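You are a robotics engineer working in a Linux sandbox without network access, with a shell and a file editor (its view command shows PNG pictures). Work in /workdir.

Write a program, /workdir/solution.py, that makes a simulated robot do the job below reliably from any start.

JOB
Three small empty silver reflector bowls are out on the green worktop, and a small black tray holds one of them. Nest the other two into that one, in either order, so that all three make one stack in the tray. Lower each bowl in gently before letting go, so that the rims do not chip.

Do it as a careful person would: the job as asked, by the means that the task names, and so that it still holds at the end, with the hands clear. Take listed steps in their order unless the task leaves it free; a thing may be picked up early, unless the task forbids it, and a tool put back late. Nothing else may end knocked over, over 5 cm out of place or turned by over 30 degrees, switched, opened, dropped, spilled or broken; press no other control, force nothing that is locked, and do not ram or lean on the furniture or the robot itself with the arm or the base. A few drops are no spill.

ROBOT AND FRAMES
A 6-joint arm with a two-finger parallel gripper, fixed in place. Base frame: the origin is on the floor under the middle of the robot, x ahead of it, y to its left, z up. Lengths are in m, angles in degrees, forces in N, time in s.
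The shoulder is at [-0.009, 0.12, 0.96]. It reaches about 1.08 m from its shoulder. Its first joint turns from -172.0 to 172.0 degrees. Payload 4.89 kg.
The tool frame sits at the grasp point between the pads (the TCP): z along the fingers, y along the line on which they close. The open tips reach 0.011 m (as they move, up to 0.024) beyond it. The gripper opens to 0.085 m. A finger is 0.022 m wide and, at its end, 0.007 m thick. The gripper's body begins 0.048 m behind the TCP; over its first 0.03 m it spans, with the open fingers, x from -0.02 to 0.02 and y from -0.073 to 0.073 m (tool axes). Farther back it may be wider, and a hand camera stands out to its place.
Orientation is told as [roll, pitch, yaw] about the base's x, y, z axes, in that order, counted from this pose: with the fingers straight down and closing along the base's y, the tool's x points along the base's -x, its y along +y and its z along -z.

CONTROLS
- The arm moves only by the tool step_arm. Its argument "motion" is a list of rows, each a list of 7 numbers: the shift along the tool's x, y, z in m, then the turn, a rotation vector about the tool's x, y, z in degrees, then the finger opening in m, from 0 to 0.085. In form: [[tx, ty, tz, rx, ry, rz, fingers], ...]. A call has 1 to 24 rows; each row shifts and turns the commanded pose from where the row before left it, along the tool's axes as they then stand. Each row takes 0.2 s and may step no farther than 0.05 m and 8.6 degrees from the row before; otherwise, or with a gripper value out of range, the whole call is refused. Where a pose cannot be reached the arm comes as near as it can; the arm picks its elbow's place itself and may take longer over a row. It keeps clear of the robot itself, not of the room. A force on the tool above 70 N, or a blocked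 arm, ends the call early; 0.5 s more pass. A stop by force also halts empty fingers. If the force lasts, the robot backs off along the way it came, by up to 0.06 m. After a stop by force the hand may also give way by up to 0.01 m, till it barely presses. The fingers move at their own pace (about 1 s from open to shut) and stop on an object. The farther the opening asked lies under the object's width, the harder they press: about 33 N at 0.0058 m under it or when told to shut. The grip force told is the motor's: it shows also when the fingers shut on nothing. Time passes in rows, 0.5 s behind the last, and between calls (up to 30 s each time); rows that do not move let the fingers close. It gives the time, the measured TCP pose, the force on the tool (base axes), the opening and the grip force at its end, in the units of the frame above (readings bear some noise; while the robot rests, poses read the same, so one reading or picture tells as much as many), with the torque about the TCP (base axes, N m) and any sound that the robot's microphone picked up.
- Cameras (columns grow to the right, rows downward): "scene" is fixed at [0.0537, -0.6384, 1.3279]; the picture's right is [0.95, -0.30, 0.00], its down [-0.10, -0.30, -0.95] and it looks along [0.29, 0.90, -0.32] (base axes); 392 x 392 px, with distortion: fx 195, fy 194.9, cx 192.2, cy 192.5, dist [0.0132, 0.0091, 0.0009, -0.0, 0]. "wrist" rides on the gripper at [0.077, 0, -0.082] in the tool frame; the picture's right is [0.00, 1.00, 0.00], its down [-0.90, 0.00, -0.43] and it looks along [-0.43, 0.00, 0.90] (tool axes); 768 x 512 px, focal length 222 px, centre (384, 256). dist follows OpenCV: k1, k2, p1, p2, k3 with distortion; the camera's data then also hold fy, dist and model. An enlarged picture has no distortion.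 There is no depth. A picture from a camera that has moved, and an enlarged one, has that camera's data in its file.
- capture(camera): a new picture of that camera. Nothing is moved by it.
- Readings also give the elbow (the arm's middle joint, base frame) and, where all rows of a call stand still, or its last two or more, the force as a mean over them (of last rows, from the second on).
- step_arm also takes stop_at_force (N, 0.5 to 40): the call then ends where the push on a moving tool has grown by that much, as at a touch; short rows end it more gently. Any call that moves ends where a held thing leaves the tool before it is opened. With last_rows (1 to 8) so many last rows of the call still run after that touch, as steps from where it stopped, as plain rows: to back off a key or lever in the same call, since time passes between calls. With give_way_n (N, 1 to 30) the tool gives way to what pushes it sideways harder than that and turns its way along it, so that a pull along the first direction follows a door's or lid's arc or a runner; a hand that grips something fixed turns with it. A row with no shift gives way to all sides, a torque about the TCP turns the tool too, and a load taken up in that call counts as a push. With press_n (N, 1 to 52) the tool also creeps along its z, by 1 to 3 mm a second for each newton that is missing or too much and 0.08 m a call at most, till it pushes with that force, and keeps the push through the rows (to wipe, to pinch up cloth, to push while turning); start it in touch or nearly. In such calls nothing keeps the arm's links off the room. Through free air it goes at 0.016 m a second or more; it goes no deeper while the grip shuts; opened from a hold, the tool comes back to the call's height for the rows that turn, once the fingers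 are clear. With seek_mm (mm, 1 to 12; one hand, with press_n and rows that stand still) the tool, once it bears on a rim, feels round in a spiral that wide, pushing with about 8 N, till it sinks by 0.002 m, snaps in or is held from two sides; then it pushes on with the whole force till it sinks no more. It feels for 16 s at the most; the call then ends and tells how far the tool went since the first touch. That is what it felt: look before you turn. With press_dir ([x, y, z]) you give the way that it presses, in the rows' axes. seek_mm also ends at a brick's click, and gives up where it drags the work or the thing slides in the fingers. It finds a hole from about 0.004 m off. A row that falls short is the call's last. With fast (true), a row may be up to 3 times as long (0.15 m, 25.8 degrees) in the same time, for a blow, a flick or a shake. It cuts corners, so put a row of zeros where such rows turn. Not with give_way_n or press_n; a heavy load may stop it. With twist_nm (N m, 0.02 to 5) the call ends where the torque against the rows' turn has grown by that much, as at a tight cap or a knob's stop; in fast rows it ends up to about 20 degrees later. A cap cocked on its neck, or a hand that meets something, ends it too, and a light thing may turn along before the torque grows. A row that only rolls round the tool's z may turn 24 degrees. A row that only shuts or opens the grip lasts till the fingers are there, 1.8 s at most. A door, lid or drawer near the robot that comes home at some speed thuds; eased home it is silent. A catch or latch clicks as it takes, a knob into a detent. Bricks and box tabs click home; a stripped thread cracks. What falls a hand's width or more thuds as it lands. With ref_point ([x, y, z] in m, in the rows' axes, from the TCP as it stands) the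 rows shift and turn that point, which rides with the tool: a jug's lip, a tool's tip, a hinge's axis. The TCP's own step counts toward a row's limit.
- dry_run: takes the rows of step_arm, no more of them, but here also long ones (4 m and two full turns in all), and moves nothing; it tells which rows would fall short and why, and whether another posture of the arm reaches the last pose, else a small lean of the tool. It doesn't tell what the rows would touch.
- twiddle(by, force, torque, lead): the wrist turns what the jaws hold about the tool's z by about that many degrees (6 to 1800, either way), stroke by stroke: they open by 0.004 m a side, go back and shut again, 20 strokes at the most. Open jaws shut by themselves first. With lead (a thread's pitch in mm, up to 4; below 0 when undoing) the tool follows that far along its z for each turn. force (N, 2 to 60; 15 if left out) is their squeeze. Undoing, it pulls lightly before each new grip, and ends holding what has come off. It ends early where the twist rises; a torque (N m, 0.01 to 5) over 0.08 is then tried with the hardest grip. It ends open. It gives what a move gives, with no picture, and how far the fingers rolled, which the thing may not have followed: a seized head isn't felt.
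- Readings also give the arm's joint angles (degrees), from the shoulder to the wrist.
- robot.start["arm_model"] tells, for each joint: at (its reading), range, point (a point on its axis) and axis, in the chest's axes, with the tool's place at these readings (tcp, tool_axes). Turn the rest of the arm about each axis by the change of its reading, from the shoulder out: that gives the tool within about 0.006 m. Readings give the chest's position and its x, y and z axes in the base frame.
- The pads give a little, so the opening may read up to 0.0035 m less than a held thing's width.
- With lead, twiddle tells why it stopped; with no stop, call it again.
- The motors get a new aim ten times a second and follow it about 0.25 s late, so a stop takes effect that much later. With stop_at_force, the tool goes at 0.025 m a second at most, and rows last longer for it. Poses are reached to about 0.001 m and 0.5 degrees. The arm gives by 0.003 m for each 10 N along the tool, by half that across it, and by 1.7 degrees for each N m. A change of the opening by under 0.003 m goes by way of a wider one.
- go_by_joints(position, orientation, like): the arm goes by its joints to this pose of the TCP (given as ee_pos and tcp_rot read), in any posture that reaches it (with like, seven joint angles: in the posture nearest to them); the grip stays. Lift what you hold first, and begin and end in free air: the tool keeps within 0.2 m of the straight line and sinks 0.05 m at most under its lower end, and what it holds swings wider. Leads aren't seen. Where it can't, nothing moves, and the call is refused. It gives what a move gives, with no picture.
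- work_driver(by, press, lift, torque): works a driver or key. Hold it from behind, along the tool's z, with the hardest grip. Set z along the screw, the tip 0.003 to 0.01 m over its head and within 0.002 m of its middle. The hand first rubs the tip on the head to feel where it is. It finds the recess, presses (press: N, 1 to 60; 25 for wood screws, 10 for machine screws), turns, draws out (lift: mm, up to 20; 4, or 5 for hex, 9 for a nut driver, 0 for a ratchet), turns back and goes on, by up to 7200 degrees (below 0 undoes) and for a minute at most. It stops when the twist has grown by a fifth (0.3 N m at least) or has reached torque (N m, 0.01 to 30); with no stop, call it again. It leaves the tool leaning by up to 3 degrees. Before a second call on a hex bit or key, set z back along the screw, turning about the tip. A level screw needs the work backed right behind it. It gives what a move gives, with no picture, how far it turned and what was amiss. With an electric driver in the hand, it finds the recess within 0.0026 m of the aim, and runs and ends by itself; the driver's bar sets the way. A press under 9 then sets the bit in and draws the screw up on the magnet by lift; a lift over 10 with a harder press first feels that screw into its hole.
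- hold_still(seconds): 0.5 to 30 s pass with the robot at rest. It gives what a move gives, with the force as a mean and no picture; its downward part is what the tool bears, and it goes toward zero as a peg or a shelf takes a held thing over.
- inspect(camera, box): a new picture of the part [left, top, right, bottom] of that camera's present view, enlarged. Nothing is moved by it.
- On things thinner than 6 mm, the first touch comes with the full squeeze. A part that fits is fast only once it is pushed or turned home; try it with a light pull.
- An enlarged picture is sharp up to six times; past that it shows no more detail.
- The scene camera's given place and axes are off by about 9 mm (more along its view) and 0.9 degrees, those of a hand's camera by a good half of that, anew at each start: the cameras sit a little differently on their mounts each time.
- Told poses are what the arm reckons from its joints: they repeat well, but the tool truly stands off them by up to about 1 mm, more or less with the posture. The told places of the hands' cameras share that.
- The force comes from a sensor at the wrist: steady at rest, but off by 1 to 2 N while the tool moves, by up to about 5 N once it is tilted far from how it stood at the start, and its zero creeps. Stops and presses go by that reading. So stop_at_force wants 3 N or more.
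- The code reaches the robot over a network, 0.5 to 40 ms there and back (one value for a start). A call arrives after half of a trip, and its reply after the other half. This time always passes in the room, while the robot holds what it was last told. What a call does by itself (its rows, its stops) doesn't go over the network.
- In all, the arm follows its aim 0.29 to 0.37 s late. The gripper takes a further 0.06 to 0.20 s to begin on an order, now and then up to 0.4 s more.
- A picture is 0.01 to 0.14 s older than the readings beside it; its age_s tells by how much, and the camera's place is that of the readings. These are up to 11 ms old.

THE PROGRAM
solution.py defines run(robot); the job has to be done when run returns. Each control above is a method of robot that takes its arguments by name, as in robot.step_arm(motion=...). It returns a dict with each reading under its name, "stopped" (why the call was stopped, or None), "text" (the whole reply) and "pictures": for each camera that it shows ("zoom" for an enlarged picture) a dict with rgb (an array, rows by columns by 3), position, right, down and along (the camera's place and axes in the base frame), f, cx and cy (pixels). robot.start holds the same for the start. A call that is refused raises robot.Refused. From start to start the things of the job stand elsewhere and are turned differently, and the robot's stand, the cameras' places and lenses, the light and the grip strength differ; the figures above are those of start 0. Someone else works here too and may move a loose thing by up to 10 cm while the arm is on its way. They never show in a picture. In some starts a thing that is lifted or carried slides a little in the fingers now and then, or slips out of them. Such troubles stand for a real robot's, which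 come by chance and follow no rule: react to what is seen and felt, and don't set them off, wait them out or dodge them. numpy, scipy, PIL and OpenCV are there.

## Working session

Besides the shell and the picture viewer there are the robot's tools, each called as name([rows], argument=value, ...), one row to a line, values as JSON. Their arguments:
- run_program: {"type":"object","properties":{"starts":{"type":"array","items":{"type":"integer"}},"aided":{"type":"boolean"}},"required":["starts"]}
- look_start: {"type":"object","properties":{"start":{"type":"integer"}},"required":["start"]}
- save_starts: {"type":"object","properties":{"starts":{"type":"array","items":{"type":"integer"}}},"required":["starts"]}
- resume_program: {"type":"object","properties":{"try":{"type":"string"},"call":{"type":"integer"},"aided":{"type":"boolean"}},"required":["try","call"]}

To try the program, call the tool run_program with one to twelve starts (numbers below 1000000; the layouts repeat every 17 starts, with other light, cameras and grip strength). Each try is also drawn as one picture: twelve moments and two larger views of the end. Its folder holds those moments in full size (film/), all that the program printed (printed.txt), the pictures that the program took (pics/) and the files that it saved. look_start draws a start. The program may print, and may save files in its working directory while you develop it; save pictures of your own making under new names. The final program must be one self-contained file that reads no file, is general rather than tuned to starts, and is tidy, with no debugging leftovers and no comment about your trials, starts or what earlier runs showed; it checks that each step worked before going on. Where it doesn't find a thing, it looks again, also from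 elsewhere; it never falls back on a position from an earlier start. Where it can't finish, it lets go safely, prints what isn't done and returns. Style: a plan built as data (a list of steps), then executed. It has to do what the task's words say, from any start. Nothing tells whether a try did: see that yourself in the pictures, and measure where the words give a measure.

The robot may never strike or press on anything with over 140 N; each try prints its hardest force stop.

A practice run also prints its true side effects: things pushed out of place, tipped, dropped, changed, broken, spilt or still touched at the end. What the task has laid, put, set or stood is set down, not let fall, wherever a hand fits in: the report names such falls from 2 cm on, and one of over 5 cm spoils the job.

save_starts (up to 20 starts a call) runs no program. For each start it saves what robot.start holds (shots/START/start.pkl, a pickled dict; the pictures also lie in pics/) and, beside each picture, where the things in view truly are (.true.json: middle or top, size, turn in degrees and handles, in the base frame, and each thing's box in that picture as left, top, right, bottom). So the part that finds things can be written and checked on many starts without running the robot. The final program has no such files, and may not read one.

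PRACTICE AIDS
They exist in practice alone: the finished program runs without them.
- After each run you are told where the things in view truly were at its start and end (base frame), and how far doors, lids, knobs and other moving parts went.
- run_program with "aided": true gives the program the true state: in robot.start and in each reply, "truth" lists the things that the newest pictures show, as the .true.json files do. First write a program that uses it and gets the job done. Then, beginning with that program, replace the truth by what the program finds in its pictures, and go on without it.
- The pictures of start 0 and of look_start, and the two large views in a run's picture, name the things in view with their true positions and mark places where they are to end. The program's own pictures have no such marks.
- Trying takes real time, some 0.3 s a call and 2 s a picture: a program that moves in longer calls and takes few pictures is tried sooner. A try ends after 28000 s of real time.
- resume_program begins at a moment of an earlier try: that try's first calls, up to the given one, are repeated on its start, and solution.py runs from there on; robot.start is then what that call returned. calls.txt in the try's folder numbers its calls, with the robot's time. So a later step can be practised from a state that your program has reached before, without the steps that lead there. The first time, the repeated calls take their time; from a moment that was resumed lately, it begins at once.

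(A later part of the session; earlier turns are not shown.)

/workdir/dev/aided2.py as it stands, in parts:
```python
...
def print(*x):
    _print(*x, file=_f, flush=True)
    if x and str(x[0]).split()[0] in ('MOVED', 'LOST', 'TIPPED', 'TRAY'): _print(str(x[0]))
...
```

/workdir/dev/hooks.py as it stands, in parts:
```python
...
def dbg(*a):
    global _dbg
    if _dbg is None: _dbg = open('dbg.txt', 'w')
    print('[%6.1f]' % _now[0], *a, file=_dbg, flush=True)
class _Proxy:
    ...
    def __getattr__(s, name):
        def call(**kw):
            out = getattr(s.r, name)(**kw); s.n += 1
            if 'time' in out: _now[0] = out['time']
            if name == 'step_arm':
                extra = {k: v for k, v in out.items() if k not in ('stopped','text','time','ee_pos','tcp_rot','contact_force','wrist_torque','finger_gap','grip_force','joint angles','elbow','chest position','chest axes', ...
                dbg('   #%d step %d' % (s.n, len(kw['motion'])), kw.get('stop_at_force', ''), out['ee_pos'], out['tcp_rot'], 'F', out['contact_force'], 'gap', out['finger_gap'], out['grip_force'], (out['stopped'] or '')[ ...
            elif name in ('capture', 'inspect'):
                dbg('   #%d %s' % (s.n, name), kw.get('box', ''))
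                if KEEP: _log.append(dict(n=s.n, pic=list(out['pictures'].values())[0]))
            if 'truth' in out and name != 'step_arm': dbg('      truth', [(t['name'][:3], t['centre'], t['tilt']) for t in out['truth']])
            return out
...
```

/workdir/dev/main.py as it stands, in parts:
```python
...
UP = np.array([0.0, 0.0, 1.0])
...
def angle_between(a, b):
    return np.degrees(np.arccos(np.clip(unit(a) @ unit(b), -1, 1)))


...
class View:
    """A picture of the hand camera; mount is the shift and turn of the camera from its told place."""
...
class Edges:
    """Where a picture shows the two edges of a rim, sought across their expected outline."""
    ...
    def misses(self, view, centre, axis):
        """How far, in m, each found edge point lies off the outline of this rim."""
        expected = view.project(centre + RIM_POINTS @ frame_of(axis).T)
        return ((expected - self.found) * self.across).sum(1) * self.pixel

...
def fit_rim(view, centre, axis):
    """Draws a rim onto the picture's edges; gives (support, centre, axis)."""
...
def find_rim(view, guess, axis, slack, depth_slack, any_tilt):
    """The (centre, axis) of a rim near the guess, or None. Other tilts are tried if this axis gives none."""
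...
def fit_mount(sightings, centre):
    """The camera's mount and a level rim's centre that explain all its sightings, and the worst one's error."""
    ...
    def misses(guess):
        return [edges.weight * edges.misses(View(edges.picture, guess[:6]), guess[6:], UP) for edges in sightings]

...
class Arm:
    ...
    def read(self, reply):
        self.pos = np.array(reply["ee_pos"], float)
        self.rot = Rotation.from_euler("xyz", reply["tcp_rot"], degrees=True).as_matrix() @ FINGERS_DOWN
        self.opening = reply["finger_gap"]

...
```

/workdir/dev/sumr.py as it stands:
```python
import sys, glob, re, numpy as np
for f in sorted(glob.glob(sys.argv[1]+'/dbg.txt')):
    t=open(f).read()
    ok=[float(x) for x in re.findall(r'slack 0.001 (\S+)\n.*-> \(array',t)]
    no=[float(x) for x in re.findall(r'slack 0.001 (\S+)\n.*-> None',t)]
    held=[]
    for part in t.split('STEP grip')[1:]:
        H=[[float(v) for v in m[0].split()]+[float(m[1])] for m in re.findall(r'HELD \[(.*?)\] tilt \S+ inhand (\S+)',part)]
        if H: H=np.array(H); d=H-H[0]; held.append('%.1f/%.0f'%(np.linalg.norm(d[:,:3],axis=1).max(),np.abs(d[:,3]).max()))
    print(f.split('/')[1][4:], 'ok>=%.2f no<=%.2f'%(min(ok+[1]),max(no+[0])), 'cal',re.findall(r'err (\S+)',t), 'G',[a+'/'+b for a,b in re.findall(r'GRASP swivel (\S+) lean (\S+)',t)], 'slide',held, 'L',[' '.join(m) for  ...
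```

run_program(starts=[104,105,106,107,108,109,110,111,112,113,114,115])

```text
start 104: the program ran to its end; ended at 79 s after 84 calls; force stops 0; side effects: none; picture: runs/008_start104/film.png
truly, at the start (base frame, m): reflector middle [0.498, 0.823, 0.773], turned 159.0 degrees; reflector middle [0.686, 0.544, 0.777], turned -45.0 degrees; reflector middle [0.722, 0.361, 0.773], turned -57.0 degrees
truly, at the end (base frame, m): reflector middle [0.686, 0.545, 0.79], turned 137.0 degrees; reflector middle [0.686, 0.545, 0.777], turned -43.0 degrees; reflector middle [0.686, 0.545, 0.783], turned -43.0 degrees; bit box middle [0.686, 0.544, 0.771], turned -45.0 degrees; yellow-ringed torch plug slider middle [0.866, 0.579, 0.789], slid to 0.0 (shut 0.0, open 0.016); green-ringed torch middle [0.848, 0.686, 0.783], turned -47.0 degrees; unscrewed torch middle [0.771, 0.757, 0.783], turned -44.0 degrees; yellow-ringed torch middle [0.909, 0.626, 0.783], turned 138.0 degrees; yellow-ringed torch switch middle [0.923, 0.642, 0.804], slid to -0.0 (shut 0.0, open 0.005); unscrewed torch middle [0.711, 0.817, 0.783], turned -49.0 degrees; lens ring middle [0.907, 0.741, 0.791], turned -47.0 degrees; unscrewed torch middle [0.65, 0.877, 0.783], turned -41.0 degrees
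truly, parts that move: yellow-ringed torch plug slider slides from 0 (shut) to 16 (open) mm: 0 at the start, 0 to 0 on the way, 0 at the end; yellow-ringed torch switch slides from 0 (shut) to 5 (open) mm: -0 at the start, -0 to -0 on the way, -0 at the end; torch plug slider slides from 0 (shut) to 16 (open) mm: 0 at the start, 0 to 0 on the way, 0 at the end; green-ringed torch plug slider slides from 0 (shut) to 16 (open) mm: 0 at the start, 0 to 0 on the way, 0 at the end; tester power switch turns from -12 (shut) to 12 (open) degrees: -12 at the start, -12 to -12 on the way, -12 at the end
All 3 bowls are nested in the tray.

start 105: the program ran to its end; ended at 75 s after 78 calls; force stops 0; side effects: none; picture: runs/008_start105/film.png
truly, at the start (base frame, m): reflector middle [0.622, 0.68, 0.773], turned -88.0 degrees; reflector middle [0.686, 0.615, 0.777], turned -45.0 degrees; reflector middle [0.895, 0.5, 0.773], turned -104.0 degrees
truly, at the end (base frame, m): reflector middle [0.686, 0.616, 0.79], turned -92.0 degrees; reflector middle [0.686, 0.616, 0.777], turned -47.0 degrees; reflector middle [0.686, 0.616, 0.783], turned -92.0 degrees; bit box middle [0.686, 0.616, 0.771], turned -45.0 degrees; yellow-ringed torch plug slider middle [0.866, 0.65, 0.789], slid to 0.0 (shut 0.0, open 0.016); green-ringed torch middle [0.848, 0.757, 0.783], turned -47.0 degrees; unscrewed torch middle [0.77, 0.828, 0.783], turned -44.0 degrees; yellow-ringed torch middle [0.908, 0.697, 0.783], turned 138.0 degrees; yellow-ringed torch switch middle [0.923, 0.713, 0.804], slid to -0.0 (shut 0.0, open 0.005); unscrewed torch middle [0.71, 0.888, 0.783], turned -49.0 degrees; lens ring middle [0.907, 0.812, 0.791], turned -47.0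 degrees; unscrewed torch middle [0.65, 0.948, 0.783], turned -41.0 degrees; wiping cloth middle [1.006, 0.561, 0.761], its own corners [[0.909, 0.558, 0.761], [1.004, 0.475, 0.763], [1.095, 0.561, 0.764], [1.001, 0.645, 0.762]], 100% lying open
truly, parts that move: yellow-ringed torch plug slider slides from 0 (shut) to 16 (open) mm: 0 at the start, 0 to 0 on the way, 0 at the end; yellow-ringed torch switch slides from 0 (shut) to 5 (open) mm: -0 at the start, -0 to -0 on the way, -0 at the end; green-ringed torch plug slider slides from 0 (shut) to 16 (open) mm: 0 at the start, 0 to 0 on the way, 0 at the end
All 3 bowls are nested in the tray.

start 106: the program ran to its end; ended at 82 s after 82 calls; force stops 0; side effects: none; picture: runs/008_start106/film.png
truly, at the start (base frame, m): reflector middle [0.5, 0.825, 0.773], turned -15.0 degrees; reflector middle [0.686, 0.615, 0.777], turned -45.0 degrees; reflector middle [0.778, 0.402, 0.773], turned -75.0 degrees
truly, at the end (base frame, m): reflector middle [0.685, 0.615, 0.792], turned -31.0 degrees; reflector middle [0.685, 0.615, 0.777], turned -46.0 degrees; reflector middle [0.685, 0.615, 0.784], turned -59.0 degrees; bit box middle [0.686, 0.615, 0.771], turned -45.0 degrees; yellow-ringed torch plug slider middle [0.866, 0.65, 0.789], slid to 0.0 (shut 0.0, open 0.016); green-ringed torch middle [0.848, 0.757, 0.783], turned -47.0 degrees; unscrewed torch middle [0.771, 0.827, 0.783], turned -44.0 degrees; yellow-ringed torch middle [0.909, 0.696, 0.783], turned 138.0 degrees; yellow-ringed torch switch middle [0.923, 0.713, 0.804], slid to -0.0 (shut 0.0, open 0.005); unscrewed torch middle [0.711, 0.887, 0.783], turned -49.0 degrees; lens ring middle [0.907, 0.812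, 0.791], turned -47.0 degrees; unscrewed torch middle [0.65, 0.947, 0.783], turned -41.0 degrees; wiping cloth middle [1.006, 0.561, 0.761], its own corners [[0.909, 0.558, 0.761], [1.005, 0.474, 0.763], [1.095, 0.56, 0.764], [1.001, 0.645, 0.762]], 100% lying open
truly, parts that move: yellow-ringed torch plug slider slides from 0 (shut) to 16 (open) mm: 0 at the start, 0 to 0 on the way, 0 at the end; yellow-ringed torch switch slides from 0 (shut) to 5 (open) mm: -0 at the start, -0 to -0 on the way, -0 at the end; tester power switch turns from -12 (shut) to 12 (open) degrees: -12 at the start, -12 to -12 on the way, -12 at the end; green-ringed torch plug slider slides from 0 (shut) to 16 (open) mm: 0 at the start, 0 to 0 on the way, 0 at the end
All 3 bowls are nested in the tray.

start 107: the program ran to its end; ended at 69 s after 75 calls; force stops 0; side effects: none; picture: runs/008_start107/film.png
truly, at the start (base frame, m): reflector middle [0.746, 0.586, 0.773], turned 121.0 degrees; reflector middle [0.65, 0.58, 0.777], turned -45.0 degrees; reflector middle [0.555, 0.561, 0.773], turned 161.0 degrees
truly, at the end (base frame, m): reflector middle [0.651, 0.58, 0.784], turned 125.0 degrees; reflector middle [0.651, 0.58, 0.777], turned -46.0 degrees; reflector middle [0.651, 0.58, 0.791], turned 158.0 degrees; bit box middle [0.65, 0.58, 0.771], turned -45.0 degrees; yellow-ringed torch plug slider middle [0.831, 0.615, 0.789], slid to 0.0 (shut 0.0, open 0.016); green-ringed torch middle [0.813, 0.722, 0.783], turned -47.0 degrees; unscrewed torch middle [0.735, 0.792, 0.783], turned -44.0 degrees; yellow-ringed torch middle [0.873, 0.661, 0.783], turned 138.0 degrees; yellow-ringed torch switch middle [0.887, 0.678, 0.804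], slid to -0.0 (shut 0.0, open 0.005); unscrewed torch middle [0.675, 0.852, 0.783], turned -49.0 degrees; lens ring middle [0.871, 0.777, 0.791], turned -47.0 degrees; unscrewed torch middle [0.615, 0.912, 0.783], turned -41.0 degrees; wiping cloth middle [0.97, 0.526, 0.761], its own corners [[0.874, 0.523, 0.761], [0.969, 0.439, 0.763], [1.059, 0.525, 0.764], [0.965, 0.61, 0.762]], 100% lying open
truly, parts that move: yellow-ringed torch plug slider slides from 0 (shut) to 16 (open) mm: 0 at the start, 0 to 0 on the way, 0 at the end; green-ringed torch plug slider slides from 0 (shut) to 16 (open) mm: 0 at the start, 0 to 0 on the way, 0 at the end; yellow-ringed torch switch slides from 0 (shut) to 5 (open) mm: -0 at the start, -0 to -0 on the way, -0 at the end; tester power switch turns from -12 (shut) to 12 (open) degrees: -12 at the start, -12 to -12 on the way, -12 at the end
All 3 bowls are nested in the tray.

start 108: the program ran to its end; ended at 88 s after 86 calls; force stops 0; side effects: none; picture: runs/008_start108/film.png
truly, at the start (base frame, m): reflector middle [0.44, 0.933, 0.773], turned 121.0 degrees; reflector middle [0.615, 0.615, 0.777], turned -45.0 degrees; reflector middle [0.665, 0.472, 0.773], turned -176.0 degrees
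truly, at the end (base frame, m): reflector middle [0.615, 0.615, 0.792], turned 105.0 degrees; reflector middle [0.615, 0.615, 0.777], turned -45.0 degrees; reflector middle [0.615, 0.615, 0.784], turned -154.0 degrees; bit box middle [0.615, 0.615, 0.771], turned -45.0 degrees; yellow-ringed torch plug slider middle [0.796, 0.65, 0.789], slid to 0.0 (shut 0.0, open 0.016); green-ringed torch middle [0.777, 0.757, 0.783], turned -47.0 degrees; unscrewed torch middle [0.7, 0.827, 0.783], turned -44.0 degrees; yellow-ringed torch middle [0.838, 0.696, 0.783], turned 138.0 degrees; yellow-ringed torch switch middle [0.852, 0.713, 0.804], slid to -0.0 (shut 0.0, open 0.005); unscrewed torch middle [0.64, 0.887, 0.783], turned -49.0 degrees; lens ring middle [0.836, 0.812, 0.791], turned -47.0 degrees; wiping cloth middle [0.935, 0.561, 0.761], its own corners [[0.839, 0.558, 0.761], [0.934, 0.474, 0.763], [1.024, 0.56, 0.764], [0.93, 0.645, 0.762]], 100% lying open; unscrewed torch middle [0.58, 0.947, 0.783], turned -41.0 degrees; lens ring middle [0.892, 0.756, 0.791], turned 138.0 degrees
truly, parts that move: yellow-ringed torch plug slider slides from 0 (shut) to 16 (open) mm: 0 at the start, 0 to 0 on the way, 0 at the end; yellow-ringed torch switch slides from 0 (shut) to 5 (open) mm: -0 at the start, -0 to -0 on the way, -0 at the end; green-ringed torch plug slider slides from 0 (shut) to 16 (open) mm: 0 at the start, 0 to 0 on the way, 0 at the end; torch plug slider slides from 0 (shut) to 16 (open) mm: 0 at the start, 0 to 0 on the way, 0 at the end; tester power switch turns from -12 (shut) to 12 (open) degrees: -12 at the start, -12 to -12 on the way, -12 at the end
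All 3 bowls are nested in the tray.

start 109: the program ran to its end; ended at 73 s after 75 calls; force stops 0; side effects: none; picture: runs/008_start109/film.png
truly, at the start (base frame, m): reflector middle [0.481, 0.666, 0.773], turned -169.0 degrees; reflector middle [0.615, 0.544, 0.777], turned -45.0 degrees; reflector middle [0.622, 0.378, 0.773], turned 66.0 degrees; bit box middle [0.615, 0.544, 0.771], turned -45.0 degrees
truly, at the end (base frame, m): reflector middle [0.616, 0.544, 0.792], turned 177.0 degrees; reflector middle [0.616, 0.544, 0.777], turned -45.0 degrees; reflector middle [0.616, 0.544, 0.784], turned 63.0 degrees; bit box middle [0.615, 0.544, 0.771], turned -45.0 degrees; yellow-ringed torch plug slider middle [0.796, 0.579, 0.789], slid to 0.0 (shut 0.0, open 0.016); green-ringed torch middle [0.777, 0.686, 0.783], turned -47.0 degrees; unscrewed torch middle [0.7, 0.757, 0.783], turned -44.0 degrees; yellow-ringed torch middle [0.838, 0.626, 0.783], turned 138.0 degrees; yellow-ringed torch switch middle [0.852, 0.642, 0.804], slid to -0.0 (shut 0.0, open 0.005); unscrewed torch middle [0.64, 0.817, 0.783], turned -49.0 degrees; lens ring middle [0.836, 0.741, 0.791], turned -47.0 degrees; unscrewed torch middle [0.58, 0.877, 0.783], turned -41.0 degrees; wiping cloth middle [0.935, 0.49, 0.761], its own corners [[0.839, 0.487, 0.761], [0.934, 0.404, 0.763], [1.024, 0.49, 0.764], [0.93, 0.574, 0.762]], 100% lying open
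truly, parts that move: yellow-ringed torch plug slider slides from 0 (shut) to 16 (open) mm: 0 at the start, 0 to 0 on the way, 0 at the end; yellow-ringed torch switch slides from 0 (shut) to 5 (open) mm: -0 at the start, -0 to -0 on the way, -0 at the end; green-ringed torch plug slider slides from 0 (shut) to 16 (open) mm: 0 at the start, 0 to 0 on the way, 0 at the end
All 3 bowls are nested in the tray.

start 110: the program ran to its end; ended at 71 s after 75 calls; force stops 0; side effects: none; picture: runs/008_start110/film.png
truly, at the start (base frame, m): reflector middle [0.593, 0.535, 0.773], turned 65.0 degrees; reflector middle [0.651, 0.58, 0.777], turned -45.0 degrees; reflector middle [0.692, 0.648, 0.773], turned 56.0 degrees
truly, at the end (base frame, m): reflector middle [0.651, 0.58, 0.784], turned 64.0 degrees; reflector middle [0.651, 0.58, 0.777], turned -45.0 degrees; reflector middle [0.651, 0.58, 0.792], turned 55.0 degrees; bit box middle [0.651, 0.58, 0.771], turned -45.0 degrees; yellow-ringed torch plug slider middle [0.831, 0.614, 0.789], slid to 0.0 (shut 0.0, open 0.016); green-ringed torch middle [0.813, 0.721, 0.783], turned -47.0 degrees; unscrewed torch middle [0.735, 0.792, 0.783], turned -44.0 degrees; yellow-ringed torch middle [0.873, 0.661, 0.783], turned 138.0 degrees; yellow-ringed torch switch middle [0.888, 0.677, 0.804], slid to -0.0 (shut 0.0, open 0.005); unscrewed torch middle [0.675, 0.852, 0.783], turned -49.0 degrees; lens ring middle [0.872, 0.776, 0.791], turned -47.0 degrees; unscrewed torch middle [0.615, 0.912, 0.783], turned -41.0 degrees; wiping cloth middle [0.97, 0.525, 0.761], its own corners [[0.874, 0.522, 0.761], [0.969, 0.439, 0.763], [1.059, 0.525, 0.764], [0.966, 0.609, 0.762]],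 100% lying open
truly, parts that move: yellow-ringed torch plug slider slides from 0 (shut) to 16 (open) mm: 0 at the start, 0 to 0 on the way, 0 at the end; green-ringed torch plug slider slides from 0 (shut) to 16 (open) mm: 0 at the start, 0 to 0 on the way, 0 at the end; yellow-ringed torch switch slides from 0 (shut) to 5 (open) mm: -0 at the start, -0 to -0 on the way, -0 at the end; tester power switch turns from -12 (shut) to 12 (open) degrees: -12 at the start, -12 to -12 on the way, -12 at the end; torch plug slider slides from 0 (shut) to 16 (open) mm: 0 at the start, 0 to 0 on the way, 0 at the end
All 3 bowls are nested in the tray.

start 111: the program ran to its end; ended at 75 s after 75 calls; force stops 0; side effects: none; picture: runs/008_start111/film.png
truly, at the start (base frame, m): reflector middle [0.532, 0.807, 0.773], turned -119.0 degrees; reflector middle [0.651, 0.651, 0.777], turned -45.0 degrees
truly, at the end (base frame, m): reflector middle [0.651, 0.649, 0.79], turned -134.0 degrees; reflector middle [0.651, 0.649, 0.777], turned -45.0 degrees; reflector middle [0.651, 0.649, 0.783], turned 0.0 degrees; bit box middle [0.651, 0.651, 0.771], turned -45.0 degrees; yellow-ringed torch plug slider middle [0.831, 0.685, 0.789], slid to 0.0 (shut 0.0, open 0.016); green-ringed torch middle [0.813, 0.792, 0.783], turned -47.0 degrees; unscrewed torch middle [0.735, 0.863, 0.783], turned -44.0 degrees; yellow-ringed torch middle [0.873, 0.732, 0.783], turned 138.0 degrees; yellow-ringed torch switch middle [0.888, 0.748, 0.804], slid to -0.0 (shut 0.0, open 0.005); unscrewed torch middle [0.675, 0.923, 0.783], turned -49.0 degrees; wiping cloth middle [0.97, 0.596, 0.761], its own corners [[0.874, 0.593, 0.761], [0.969, 0.51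, 0.763], [1.059, 0.596, 0.764], [0.966, 0.68, 0.762]], 100% lying open; unscrewed torch middle [0.615, 0.983, 0.783], turned -41.0 degrees; lens ring middle [0.927, 0.792, 0.791], turned 138.0 degrees
truly, parts that move: yellow-ringed torch plug slider slides from 0 (shut) to 16 (open) mm: 0 at the start, 0 to 0 on the way, 0 at the end; green-ringed torch plug slider slides from 0 (shut) to 16 (open) mm: 0 at the start, 0 to 0 on the way, 0 at the end; yellow-ringed torch switch slides from 0 (shut) to 5 (open) mm: -0 at the start, -0 to -0 on the way, -0 at the end; torch plug slider slides from 0 (shut) to 16 (open) mm: 0 at the start, 0 to 0 on the way, 0 at the end
All 3 bowls are nested in the tray.

start 112: the program ran to its end; ended at 83 s after 85 calls; force stops 0; side effects: none; picture: runs/008_start112/film.png
truly, at the start (base frame, m): reflector middle [0.379, 0.899, 0.773], turned 50.0 degrees; reflector middle [0.58, 0.58, 0.777], turned -45.0 degrees; reflector middle [0.481, 0.505, 0.773], turned -175.0 degrees
truly, at the end (base frame, m): reflector middle [0.58, 0.58, 0.791], turned 27.0 degrees; reflector middle [0.58, 0.58, 0.777], turned -44.0 degrees; reflector middle [0.58, 0.58, 0.783], turned -179.0 degrees; bit box middle [0.58, 0.58, 0.771], turned -45.0 degrees; green-ringed torch middle [0.742, 0.721, 0.783], turned -47.0 degrees; unscrewed torch middle [0.665, 0.792, 0.783], turned -44.0 degrees; yellow-ringed torch middle [0.803, 0.661, 0.783], turned 138.0 degrees; yellow-ringed torch switch middle [0.817, 0.677, 0.804], slid to -0.0 (shut 0.0, open 0.005); unscrewed torch middle [0.605, 0.852, 0.783], turned -49.0 degrees; lens ring middle [0.801, 0.776, 0.791], turned -47.0 degrees; wiping cloth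 middle [0.9, 0.525, 0.761], its own corners [[0.803, 0.522, 0.761], [0.899, 0.439, 0.763], [0.989, 0.525, 0.764], [0.895, 0.609, 0.762]], 100% lying open; unscrewed torch middle [0.544, 0.912, 0.783], turned -41.0 degrees; lens ring middle [0.856, 0.721, 0.791], turned 138.0 degrees
truly, parts that move: yellow-ringed torch plug slider slides from 0 (shut) to 16 (open) mm: 0 at the start, 0 to 0 on the way, 0 at the end; green-ringed torch plug slider slides from 0 (shut) to 16 (open) mm: 0 at the start, 0 to 0 on the way, 0 at the end; torch plug slider slides from 0 (shut) to 16 (open) mm: 0 at the start, 0 to 0 on the way, 0 at the end; yellow-ringed torch switch slides from 0 (shut) to 5 (open) mm: -0 at the start, -0 to -0 on the way, -0 at the end
All 3 bowls are nested in the tray.

start 113: the program ran to its end; ended at 92 s after 89 calls; force stops 0; side effects: none; picture: runs/008_start113/film.png
truly, at the start (base frame, m): reflector middle [0.564, 0.614, 0.773], turned -119.0 degrees; reflector middle [0.651, 0.58, 0.777], turned -45.0 degrees; reflector middle [0.788, 0.339, 0.773], turned -167.0 degrees
truly, at the end (base frame, m): reflector middle [0.649, 0.58, 0.791], turned -97.0 degrees; reflector middle [0.649, 0.58, 0.777], turned -45.0 degrees; reflector middle [0.649, 0.58, 0.784], turned -144.0 degrees; bit box middle [0.651, 0.58, 0.771], turned -45.0 degrees; yellow-ringed torch plug slider middle [0.831, 0.614, 0.789], slid to 0.0 (shut 0.0, open 0.016); green-ringed torch middle [0.813, 0.721, 0.783], turned -47.0 degrees; unscrewed torch middle [0.735, 0.792, 0.783], turned -44.0 degrees; yellow-ringed torch middle [0.873, 0.661, 0.783], turned 138.0 degrees; yellow-ringed torch switch middle [0.888, 0.677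, 0.804], slid to -0.0 (shut 0.0, open 0.005); unscrewed torch middle [0.675, 0.852, 0.783], turned -49.0 degrees; lens ring middle [0.872, 0.776, 0.791], turned -47.0 degrees; unscrewed torch middle [0.615, 0.912, 0.783], turned -41.0 degrees; wiping cloth middle [0.97, 0.525, 0.761], its own corners [[0.874, 0.522, 0.761], [0.969, 0.439, 0.763], [1.059, 0.525, 0.764], [0.966, 0.609, 0.762]], 100% lying open
truly, parts that move: yellow-ringed torch plug slider slides from 0 (shut) to 16 (open) mm: 0 at the start, 0 to 0 on the way, 0 at the end; yellow-ringed torch switch slides from 0 (shut) to 5 (open) mm: -0 at the start, -0 to -0 on the way, -0 at the end; green-ringed torch plug slider slides from 0 (shut) to 16 (open) mm: 0 at the start, 0 to 0 on the way, 0 at the end; torch plug slider slides from 0 (shut) to 16 (open) mm: 0 at the start, 0 to 0 on the way, 0 at the end
Could not calibrate the hand camera on it: the sightings do not agree.
All 3 bowls are nested in the tray.

start 114: the program ran to its end; ended at 76 s after 74 calls; force stops 0; side effects: none; picture: runs/008_start114/film.png
truly, at the start (base frame, m): reflector middle [0.482, 0.601, 0.773], turned -100.0 degrees; reflector middle [0.651, 0.58, 0.777], turned -45.0 degrees; reflector middle [0.817, 0.272, 0.773], turned 44.0 degrees
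truly, at the end (base frame, m): reflector middle [0.651, 0.58, 0.791], turned -113.0 degrees; reflector middle [0.651, 0.58, 0.777], turned -45.0 degrees; reflector middle [0.651, 0.58, 0.784], turned 67.0 degrees; bit box middle [0.651, 0.58, 0.771], turned -45.0 degrees; yellow-ringed torch plug slider middle [0.831, 0.614, 0.789], slid to 0.0 (shut 0.0, open 0.016); green-ringed torch middle [0.813, 0.721, 0.783], turned -47.0 degrees; unscrewed torch middle [0.735, 0.792, 0.783], turned -44.0 degrees; yellow-ringed torch middle [0.873, 0.661, 0.783], turned 138.0 degrees; yellow-ringed torch switch middle [0.888, 0.677, 0.804], slid to -0.0 (shut 0.0, open 0.005); unscrewed torch middle [0.675, 0.852, 0.783], turned -49.0 degrees; lens ring middle [0.872, 0.776, 0.791], turned -47.0 degrees; unscrewed torch middle [0.615, 0.912, 0.783], turned -41.0 degrees; wiping cloth middle [0.97, 0.525, 0.761], its own corners [[0.874, 0.522, 0.761], [0.969, 0.439, 0.763], [1.059, 0.525, 0.764], [0.966, 0.609, 0.762]], 100% lying open
truly, parts that move: yellow-ringed torch switch slides from 0 (shut) to 5 (open) mm: -0 at the start, -0 to -0 on the way, -0 at the end; yellow-ringed torch plug slider slides from 0 (shut) to 16 (open) mm: 0 at the start, 0 to 0 on the way, 0 at the end; green-ringed torch plug slider slides from 0 (shut) to 16 (open) mm: 0 at the start, 0 to 0 on the way, 0 at the end; tester power switch turns from -12 (shut) to 12 (open) degrees: -12 at the start, -12 to -12 on the way, -12 at the end
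All 3 bowls are nested in the tray.

start 115: the program ran to its end; ended at 90 s after 86 calls; force stops 0; side effects: none; picture: runs/008_start115/film.png
truly, at the start (base frame, m): reflector middle [0.436, 0.766, 0.773], turned 26.0 degrees; reflector middle [0.721, 0.58, 0.777], turned -45.0 degrees; reflector middle [0.912, 0.406, 0.773], turned 26.0 degrees
truly, at the end (base frame, m): reflector middle [0.723, 0.58, 0.79], turned 1.0 degrees; reflector middle [0.723, 0.58, 0.777], turned -45.0 degrees; reflector middle [0.724, 0.58, 0.783], turned 46.0 degrees; bit box middle [0.721, 0.58, 0.771], turned -45.0 degrees; yellow-ringed torch plug slider middle [0.902, 0.614, 0.789], slid to 0.0 (shut 0.0, open 0.016); green-ringed torch middle [0.884, 0.721, 0.783], turned -47.0 degrees; unscrewed torch middle [0.806, 0.792, 0.783], turned -44.0 degrees; yellow-ringed torch middle [0.944, 0.661, 0.783], turned 138.0 degrees; yellow-ringed torch switch middle [0.958, 0.677, 0.804], slid to -0.0 (shut 0.0, open 0.005); unscrewed torch middle [0.746, 0.852, 0.783], turned -49.0 degrees; lens ring middle [0.942, 0.776, 0.791], turned -47.0 degrees; unscrewed torch middle [0.686, 0.912, 0.783], turned -41.0 degrees
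truly, parts that move: yellow-ringed torch plug slider slides from 0 (shut) to 16 (open) mm: 0 at the start, 0 to 0 on the way, 0 at the end; yellow-ringed torch switch slides from 0 (shut) to 5 (open) mm: -0 at the start, -0 to -0 on the way, -0 at the end; green-ringed torch plug slider slides from 0 (shut) to 16 (open) mm: 0 at the start, 0 to 0 on the way, 0 at the end; tester power switch turns from -12 (shut) to 12 (open) degrees: -12 at the start, -12 to -12 on the way, -12 at the end; torch plug slider slides from 0 (shut) to 16 (open) mm: 0 at the start, 0 to 0 on the way, 0 at the end
All 3 bowls are nested in the tray.
```

```bash
cd /workdir && python3 dev/sumr.py 'runs/008*'
```

```text
start104 ok>=0.77 no<=0.42 cal ['0.113'] G ['0/0', '0/8'] slide ['0.6/0', '0.4/0'] L ['2 6.4 0.1', '3 13.2 0.1']  ['{\'stopped in row 21\': "the force on the tool changed by as much as was asked; the commanded pose now lies on the row\'s line, as far along as the tool got"}', '{\'stopped in row 20\': "the force on the tool changed by as much as was asked; the commanded pose now lies on the row\'s line, as far along as the tool got"}']
start105 ok>=0.69 no<=0.07 cal ['0.105'] G ['0/15', '0/0'] slide ['0.6/0', '0.8/0'] L ['2 6.6 0.6', '3 12.8 0.7']  ['{\'stopped in row 22\': "the force on the tool changed by as much as was asked; the commanded pose now lies on the row\'s line, as far along as the tool got"}', '{\'stopped in row 20\': "the force on the tool changed by as much as was asked; the commanded pose now lies on the row\'s line, as far along as the tool got"}']
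start106 ok>=0.71 no<=0.32 cal ['0.062'] G ['0/0', '0/8'] slide ['0.6/0', '0.6/0'] L ['2 7.3 0.2', '3 14.1 0.1']  ['{\'stopped in row 18\': "the force on the tool changed by as much as was asked; the commanded pose now lies on the row\'s line, as far along as the tool got"}', '{\'stopped in row 19\': "the force on the tool changed by as much as was asked; the commanded pose now lies on the row\'s line, as far along as the tool got"}']
start107 ok>=0.61 no<=0.35 cal ['0.074'] G ['0/0', '0/0'] slide ['0.5/0', '0.5/1'] L ['2 7.1 0.5', '3 14.3 0.4']  ['{\'stopped in row 20\': "the force on the tool changed by as much as was asked; the commanded pose now lies on the row\'s line, as far along as the tool got"}', '{\'stopped in row 19\': "the force on the tool changed by as much as was asked; the commanded pose now lies on the row\'s line, as far along as the tool got"}']
start108 ok>=0.77 no<=0.36 cal ['0.127'] G ['0/0', '0/29'] slide ['1.2/0', '1.5/1'] L ['2 7.3 0.3', '3 14.4 0.2']  ['{\'stopped in row 18\': "the force on the tool changed by as much as was asked; the commanded pose now lies on the row\'s line, as far along as the tool got"}', '{\'stopped in row 24\': "the force on the tool changed by as much as was asked; the commanded pose now lies on the row\'s line, as far along as the tool got"}']
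start109 ok>=0.77 no<=0.34 cal ['0.162'] G ['0/0', '0/0'] slide ['0.7/0', '0.6/0'] L ['2 7.2 0.2', '3 14.7 0.3']  ['{\'stopped in row 20\': "the force on the tool changed by as much as was asked; the commanded pose now lies on the row\'s line, as far along as the tool got"}', '{\'stopped in row 19\': "the force on the tool changed by as much as was asked; the commanded pose now lies on the row\'s line, as far along as the tool got"}']
start110 ok>=0.60 no<=0.37 cal ['0.063'] G ['0/0', '0/8'] slide ['0.4/0', '0.5/0'] L ['2 7.3 0.2', '3 14.4 0.1']  ['{\'stopped in row 18\': "the force on the tool changed by as much as was asked; the commanded pose now lies on the row\'s line, as far along as the tool got"}', '{\'stopped in row 20\': "the force on the tool changed by as much as was asked; the commanded pose now lies on the row\'s line, as far along as the tool got"}']
start111 ok>=0.69 no<=0.39 cal ['0.193'] G ['0/0', '0/8'] slide ['0.7/0', '0.6/0'] L ['2 6.6 0.1', '3 13.0 0.8']  ['{\'stopped in row 21\': "the force on the tool changed by as much as was asked; the commanded pose now lies on the row\'s line, as far along as the tool got"}', '{\'stopped in row 21\': "the force on the tool changed by as much as was asked; the commanded pose now lies on the row\'s line, as far along as the tool got"}']
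start112 ok>=0.70 no<=0.41 cal ['0.050'] G ['0/0', '0/15'] slide ['0.4/0', '0.6/0'] L ['2 6.6 0.3', '3 13.9 0.3']  ['{\'stopped in row 21\': "the force on the tool changed by as much as was asked; the commanded pose now lies on the row\'s line, as far along as the tool got"}', '{\'stopped in row 18\': "the force on the tool changed by as much as was asked; the commanded pose now lies on the row\'s line, as far along as the tool got"}']
start113 ok>=0.77 no<=0.29 cal ['0.325', '0.146'] G ['0/0', '-30/0'] slide ['0.4/0', '0.2/0'] L ['2 7.1 0.1', '3 13.3 0.9'] ['the sightings do not agree'] ['{\'stopped in row 21\': "the force on the tool changed by as much as was asked; the commanded pose now lies on the row\'s line, as far along as the tool got"}', '{\'stopped in row 22\': "the force on the tool changed by as much as was asked; the commanded pose now lies on the row\'s line, as far along as the tool got"}']
start114 ok>=0.66 no<=0.00 cal ['0.052'] G ['0/0', '0/0'] slide ['0.7/0', '0.5/0'] L ['2 7.1 0.2', '3 13.7 0.4']  ['{\'stopped in row 19\': "the force on the tool changed by as much as was asked; the commanded pose now lies on the row\'s line, as far along as the tool got"}', '{\'stopped in row 20\': "the force on the tool changed by as much as was asked; the commanded pose now lies on the row\'s line, as far along as the tool got"}']
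start115 ok>=0.71 no<=0.31 cal ['0.070'] G ['0/15', '0/8'] slide ['0.4/0', '0.7/0'] L ['2 7.2 0.7', '3 13.4 0.3']  ['{\'stopped in row 21\': "the force on the tool changed by as much as was asked; the commanded pose now lies on the row\'s line, as far along as the tool got"}', '{\'stopped in row 22\': "the force on the tool changed by as much as was asked; the commanded pose now lies on the row\'s line, as far along as the tool got"}']
```

```bash
cd /workdir && sed -i "s/ and 'joints allow' not in k/ and 'joints allow' not in k and 'stopped in' not in k/" dev/hooks.py && python3 - <<'EOF'
s=open('dev/sumr.py').read()
s=s.replace('''re.findall(r"\\{.*\\}",t) or \'\'''','''[m[:150] for m in re.findall(r"\\{.*\\}",t) if 'as much as was asked' not in m and 'joints allow' not in m][:4] or \'\'''')
s=s.replace("    print(f.split","    G=[[round(float(v),3) for v in m.split()[:2]] for m in re.findall(r'-> \\(array\\(\\[(.*?)\\].*\\n.*STEP grip',t.replace(',',' '))]\n    print(f.split").replace("'slide',held,","'slide',held,G,")
open('dev/sumr.py','w').write(s)
EOF
python3 dev/sumr.py 'runs/00[78]*' | cut -c1-200; ls runs/008_start113 runs/008_start113/pics | head -20; grep -v match runs/008_start113/dbg.txt | sed -n '8,60p' | cut -c1-150
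```

```text
start100 ok>=0.66 no<=0.27 cal ['0.076'] G ['0/0', '0/0'] slide ['0.3/0', '0.5/0'] [[0.569, 0.536], [0.445, 0.816]] L ['2 7.6 0.1', '3 15.0 0.3']  
start101 ok>=0.73 no<=0.42 cal ['0.082'] G ['0/0', '-15/0'] slide ['0.5/0', '0.4/0'] [[0.609, 0.455], [0.567, 0.643]] L ['2 7.3 0.2', '3 14.6 0.2']  
start102 ok>=0.64 no<=0.39 cal ['0.101'] G ['0/0', '0/0'] slide ['0.5/0', '0.5/0'] [[0.747, 0.356], [0.47, 0.799]] L ['2 7.1 0.3', '3 14.3 0.3']  
start103 ok>=0.76 no<=0.41 cal ['0.053'] G ['0/0', '0/0'] slide ['0.8/0', '0.5/0'] [[0.765, 0.384], [0.423, 0.715]] L ['2 7.0 0.1', '3 14.1 0.3']  
start104 ok>=0.77 no<=0.42 cal ['0.113'] G ['0/0', '0/8'] slide ['0.6/0', '0.4/0'] [[0.722, 0.362], [0.497, 0.823]] L ['2 6.4 0.1', '3 13.2 0.1']  
start105 ok>=0.69 no<=0.07 cal ['0.105'] G ['0/15', '0/0'] slide ['0.6/0', '0.8/0'] [[0.896, 0.499], [0.623, 0.68]] L ['2 6.6 0.6', '3 12.8 0.7']  
start106 ok>=0.71 no<=0.32 cal ['0.062'] G ['0/0', '0/8'] slide ['0.6/0', '0.6/0'] [[0.779, 0.402], [0.5, 0.826]] L ['2 7.3 0.2', '3 14.1 0.1']  
start107 ok>=0.61 no<=0.35 cal ['0.074'] G ['0/0', '0/0'] slide ['0.5/0', '0.5/1'] [[0.745, 0.588], [0.554, 0.562]] L ['2 7.1 0.5', '3 14.3 0.4']  
start108 ok>=0.77 no<=0.36 cal ['0.127'] G ['0/0', '0/29'] slide ['1.2/0', '1.5/1'] [[0.665, 0.472], [0.44, 0.934]] L ['2 7.3 0.3', '3 14.4 0.2']  
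start109 ok>=0.77 no<=0.34 cal ['0.162'] G ['0/0', '0/0'] slide ['0.7/0', '0.6/0'] [[0.621, 0.379], [0.48, 0.666]] L ['2 7.2 0.2', '3 14.7 0.3']  
start110 ok>=0.60 no<=0.37 cal ['0.063'] G ['0/0', '0/8'] slide ['0.4/0', '0.5/0'] [[0.593, 0.535], [0.693, 0.649]] L ['2 7.3 0.2', '3 14.4 0.1']  
start111 ok>=0.69 no<=0.39 cal ['0.193'] G ['0/0', '0/8'] slide ['0.7/0', '0.6/0'] [[0.727, 0.493], [0.532, 0.807]] L ['2 6.6 0.1', '3 13.0 0.8']  
start112 ok>=0.70 no<=0.41 cal ['0.050'] G ['0/0', '0/15'] slide ['0.4/0', '0.6/0'] [[0.481, 0.505], [0.38, 0.899]] L ['2 6.6 0.3', '3 13.9 0.3']  
start113 ok>=0.77 no<=0.29 cal ['0.325', '0.146'] G ['0/0', '-30/0'] slide ['0.4/0', '0.2/0'] [[0.789, 0.339], [0.565, 0.614]] L ['2 7.1 0.1', '3 13.3 0.9'] ['the sightings do not agree'] 
start114 ok>=0.66 no<=0.00 cal ['0.052'] G ['0/0', '0/0'] slide ['0.7/0', '0.5/0'] [[0.817, 0.272], [0.483, 0.601]] L ['2 7.1 0.2', '3 13.7 0.4']  
start115 ok>=0.71 no<=0.31 cal ['0.070'] G ['0/15', '0/8'] slide ['0.4/0', '0.7/0'] [[0.913, 0.406], [0.437, 0.766]] L ['2 7.2 0.7', '3 13.4 0.3']  
runs/008_start113:
calls.txt
dbg.txt
film
film.png
log.pkl
pics
printed.txt
solution.py

runs/008_start113/pics:
000_scene.json
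000_scene.png
000_wrist.json
000_wrist.png
002_wrist.json
002_wrist.png
003_zoom.json
003_zoom.png
004_zoom.json
[   3.6]       fit 0.96
[   3.6]   sight [0.655  0.5859 0.776 ] -> (array([0.654 , 0.5696, 0.797 ]), 'tilt 0.1', True) cpu 0.2
[   3.6]    #5 inspect [537, 148, 615, 219]
[   3.6]       fit 0.96
[   3.6]   sight [0.565  0.6189 0.776 ] -> (array([0.5679, 0.6033, 0.7927]), 'tilt 0.2', False) cpu 0.2
[   3.6]    #6 inspect [422, 284, 471, 319]
[   3.6]       fit 0.11
[   3.6]   sight [0.838  0.6189 0.776 ] -> None cpu 0.1
[   6.4]    #7 step 6  [0.6542, 0.5697, 0.901] [-0.1, 0.0, 43.7] F [0.6, -0.6, 0.2] gap 0.0624 0.1  
[   6.4]    #8 capture 
[   6.4]    #9 inspect [336, 209, 431, 294]
[   6.4]       fit 0.97
[   6.4]   sight [0.669  0.5846 0.776 ] -> (array([0.6567, 0.573 , 0.7975]), 'tilt 0.1', True) cpu 0.2
[   6.4] STEP calibrate the hand camera on it
[   7.8]    #10 step 2  [0.6367, 0.5531, 0.9545] [-0.1, -9.9, 43.7] F [1.2, -0.4, -0.1] gap 0.0624 0.1  
[   7.8]    #11 inspect [335, 177, 433, 264]
[   7.8]       fit 0.97
[  10.4]    #12 step 9  [0.6367, 0.5786, 0.8747] [0.3, -15.2, -16.3] F [1.1, -0.1, 1.3] gap 0.0624 0.0  
[  10.4]    #13 inspect [313, 193, 453, 298]
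[  10.4]       fit 0.91
[  13.5]    #14 step 11  [0.6247, 0.5875, 0.8691] [-25.0, -10.0, 43.7] F [1.9, 0.6, 1.8] gap 0.0624 0.1  
[  13.5]    #15 inspect [327, 190, 454, 307]
[  13.5]       fit 0.90
[  16.0]    #16 step 8  [0.6717, 0.5393, 0.8694] [25.0, -10.1, 43.5] F [-1.0, -0.9, -0.3] gap 0.0624 0.1  
[  16.0]    #17 inspect [314, 188, 441, 305]
[  16.0]       fit 0.92
[  19.1]    #18 step 11  [0.662, 0.5516, 0.8749] [-0.1, -15.1, 103.7] F [-0.1, -1.2, -0.5] gap 0.0624 0.1  
[  19.1]    #19 inspect [314, 194, 453, 299]
[  19.1]       fit 0.99
[  19.1]   mount [10.0858 -0.9335  5.5998  3.5663 -4.5367 20.5313] [0.6508 0.5796 0.7924] err 0.325
[  19.1] SETBACK the sightings do not agree
[  20.3]    #20 step 1  [0.6619, 0.5517, 0.8748] [0.0, -15.1, 103.6] F [0.0, -1.4, -0.2] gap 0.0624 0.1  
[  20.3] STEP find the bowl in the tray
[  23.0]    #21 step 10  [0.6569, 0.5715, 0.9009] [0.1, -0.2, 43.9] F [0.7, -0.7, -0.2] gap 0.0624 0.1  
[  23.0]    #22 capture 
[  23.0]    #23 inspect [334, 203, 430, 290]
[  23.0]       fit 0.97
[  23.0]   sight [0.6687 0.582  0.776 ] -> (array([0.6567, 0.5727, 0.7977]), 'tilt 0.2', True) cpu 0.3
[  23.0] STEP calibrate the hand camera on it
[  24.5]    #24 step 2  [0.6372, 0.5518, 0.9547] [0.1, -10.0, 43.9] F [0.5, -1.0, -0.3] gap 0.0624 0.0  
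[  24.5]    #25 inspect [335, 178, 433, 264]
[  24.5]       fit 0.97
[  27.1]    #26 step 9  [0.6371, 0.5772, 0.8747] [0.1, -14.8, -16.4] F [0.8, -0.6, 1.2] gap 0.0624 0.1  
[  27.1]    #27 inspect [314, 192, 454, 299]
[  27.1]       fit 0.91
[  30.2]    #28 step 11  [0.6248, 0.5872, 0.869] [-24.9, -9.8, 43.6] F [2.1, -0.5, 0.8] gap 0.0624 0.0  
[  30.2]    #29 inspect [327, 190, 454, 308]
[  30.2]       fit 0.91
[  32.7]    #30 step 8  [0.672, 0.5382, 0.8694] [24.7, -10.0, 43.5] F [-0.5, -1.7, -0.3] gap 0.0624 0.1  
[  32.7]    #31 inspect [316, 188, 443, 306]
[  32.7]       fit 0.92
[  35.8]    #32 step 11  [0.6626, 0.5505, 0.875] [0.2, -14.9, 103.7] F [0.6, -1.4, -0.6] gap 0.0624 0.0  
[  35.8]    #33 inspect [314, 196, 452, 300]
```

```bash
cd /workdir && cat > dev/t8.py <<'EOF'
import pickle, glob, sys, re
exec(open('dev/main.py').read())
np.set_printoptions(precision=2, suppress=True, linewidth=200)
def load(d):
    L=pickle.load(open(d+'/log.pkl','rb'))
    for e in L:
        if 'pic' in e: e['pic']['rgb']=cv2.imdecode(e['pic']['rgb'],1)
    return L
for d in sorted(glob.glob(sys.argv[1])):
    L=load(d); t=open(d+'/dbg.txt').read()
    cs=[np.array([float(v) for v in m.split()]) for m in re.findall(r'mount \[.*?\] \[(.*?)\]',t)]
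    k=0
    for i,e in enumerate(L):
        if e.get('step','').startswith('calib'):
            P=[x['pic'] for x in L[i+1:i+6]]; S=[]
            for p in P:
                v=View(p,np.zeros(6)); f=find_rim(v,cs[k],UP,.03,.035,False); S.append(Edges(v,*f,.0005))
            m,c,err=fit_mount(S,cs[k]); k+=1
            res=[np.median(np.abs(s.weight*s.misses(View(s.picture,m),c,UP)))*1000 for s in S]
            fr=[fit_rim(View(p,m),c,UP) for p in P]
            print(d[-8:],'z %.1f'%(c[2]*1000-790),m*1000,'res',np.array(res),'age',[p['age_s'] for p in P],'tilts',np.array([angle_between(f[2],UP) for f in fr]),'off',np.array([np.linalg.norm(f[1]-c)*1000 for f in fr]))
EOF
python3 dev/t8.py 'runs/00[78]*'
```

```text
start100 z 0.2 [-1.16  3.5   9.1  11.06  0.46  5.87] res [0.08 0.06 0.07 0.07 0.06] age [0.054, 0.033, 0.029, 0.033, 0.033] tilts [0.23 0.33 0.05 0.56 0.28] off [1.23 0.12 0.29 0.09 0.26]
start101 z 0.7 [-2.7  -0.43  9.64  5.64  0.74 -3.56] res [0.04 0.08 0.05 0.07 0.08] age [0.086, 0.069, 0.066, 0.088, 0.073] tilts [0.18 0.28 0.12 0.14 0.1 ] off [0.14 0.18 0.16 0.41 0.19]
start102 z 0.7 [  1.06   4.02   6.33   4.61 -12.76  24.82] res [0.06 0.06 0.09 0.1  0.06] age [0.034, 0.037, 0.026, 0.028, 0.027] tilts [0.35 0.42 0.56 0.89 0.48] off [0.52 0.22 0.24 0.21 0.1 ]
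start103 z 0.3 [ 1.83 -0.86  3.07  1.56  0.02  5.29] res [0.04 0.05 0.05 0.05 0.05] age [0.017, 0.038, 0.017, 0.048, 0.031] tilts [0.09 0.01 0.07 0.06 0.09] off [0.08 0.25 0.15 0.03 0.05]
start104 z 0.6 [ 3.98  0.66 14.51 -0.72 -6.84  2.87] res [0.05 0.09 0.08 0.11 0.1 ] age [0.13, 0.102, 0.114, 0.11, 0.102] tilts [0.25 0.3  0.36 0.22 0.22] off [0.66 0.27 0.28 0.16 0.26]
start105 z 0.3 [  1.9   -2.38  -1.2  -14.19  -4.98   0.91] res [0.1  0.1  0.06 0.08 0.09] age [0.098, 0.089, 0.081, 0.075, 0.071] tilts [0.26 0.21 0.22 0.45 0.33] off [1.36 0.12 0.09 0.21 0.11]
start106 z 1.3 [ 0.27  2.23  0.22 10.83  3.25 -7.79] res [0.06 0.05 0.05 0.06 0.05] age [0.101, 0.095, 0.094, 0.115, 0.103] tilts [0.13 0.11 0.16 0.11 0.09] off [0.16 0.19 0.07 0.1  0.12]
start107 z -0.3 [-0.87  2.74  4.19 -0.65  2.46 -9.91] res [0.07 0.07 0.06 0.06 0.07] age [0.047, 0.02, 0.049, 0.037, 0.046] tilts [0.28 0.23 0.36 0.36 0.15] off [0.63 0.2  0.15 0.32 0.15]
start108 z 0.4 [ 5.37 -3.84  4.88 -1.94 -1.48 -1.71] res [0.08 0.11 0.1  0.13 0.11] age [0.041, 0.028, 0.047, 0.041, 0.023] tilts [0.16 0.15 0.24 0.25 0.09] off [0.61 0.23 0.16 0.22 0.27]
start109 z -0.5 [  0.41   0.98  -5.95   0.39   7.89 -30.55] res [0.08 0.07 0.11 0.16 0.06] age [0.043, 0.045, 0.021, 0.039, 0.016] tilts [0.24 0.56 1.02 0.66 0.38] off [0.55 0.24 0.65 0.37 0.14]
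start110 z 0.5 [  3.95   2.5   -1.66   6.66   3.52 -10.03] res [0.05 0.06 0.06 0.06 0.06] age [0.016, 0.019, 0.043, 0.019, 0.037] tilts [0.18 0.2  0.16 0.26 0.21] off [0.14 0.2  0.1  0.09 0.12]
start111 z 1.1 [-3.55  5.77  0.12  0.5   1.92  1.88] res [0.05 0.07 0.11 0.19 0.06] age [0.04, 0.04, 0.035, 0.044, 0.049] tilts [0.38 0.26 0.45 0.43 0.48] off [0.17 0.13 0.16 0.39 0.39]
start112 z 0.3 [-4.42 -1.68  3.    0.89  7.85  0.84] res [0.04 0.05 0.04 0.05 0.04] age [0.023, 0.038, 0.038, 0.03, 0.043] tilts [0.1  0.21 0.11 0.13 0.07] off [0.2  0.08 0.04 0.18 0.07]
start113 z 2.4 [10.09 -0.93  5.6   3.57 -4.55 20.53] res [0.07 0.19 0.11 0.33 0.16] age [0.119, 0.11, 0.116, 0.09, 0.096] tilts [0.23 0.48 0.33 0.74 0.3 ] off [0.65 0.48 0.38 0.68 0.45]
start113 z 0.7 [ 11.42  -1.48   6.93   4.54 -11.61  33.52] res [0.07 0.07 0.07 0.14 0.07] age [0.11, 0.111, 0.117, 0.104, 0.114] tilts [0.39 0.64 0.62 1.13 0.5 ] off [0.75 0.23 0.62 0.34 0.06]
start114 z 0.3 [-0.28  1.74  8.   -1.12 -1.04  5.03] res [0.05 0.05 0.04 0.04 0.05] age [0.024, 0.021, 0.037, 0.028, 0.023] tilts [0.11 0.08 0.08 0.11 0.07] off [0.19 0.13 0.11 0.11 0.14]
start115 z 0.0 [-3.03 -1.22  8.77  6.6   2.33 -8.53] res [0.07 0.06 0.07 0.06 0.07] age [0.018, 0.017, 0.026, 0.032, 0.04] tilts [0.39 0.18 0.33 0.27 0.2 ] off [1.6  0.2  0.18 0.28 0.31]
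```

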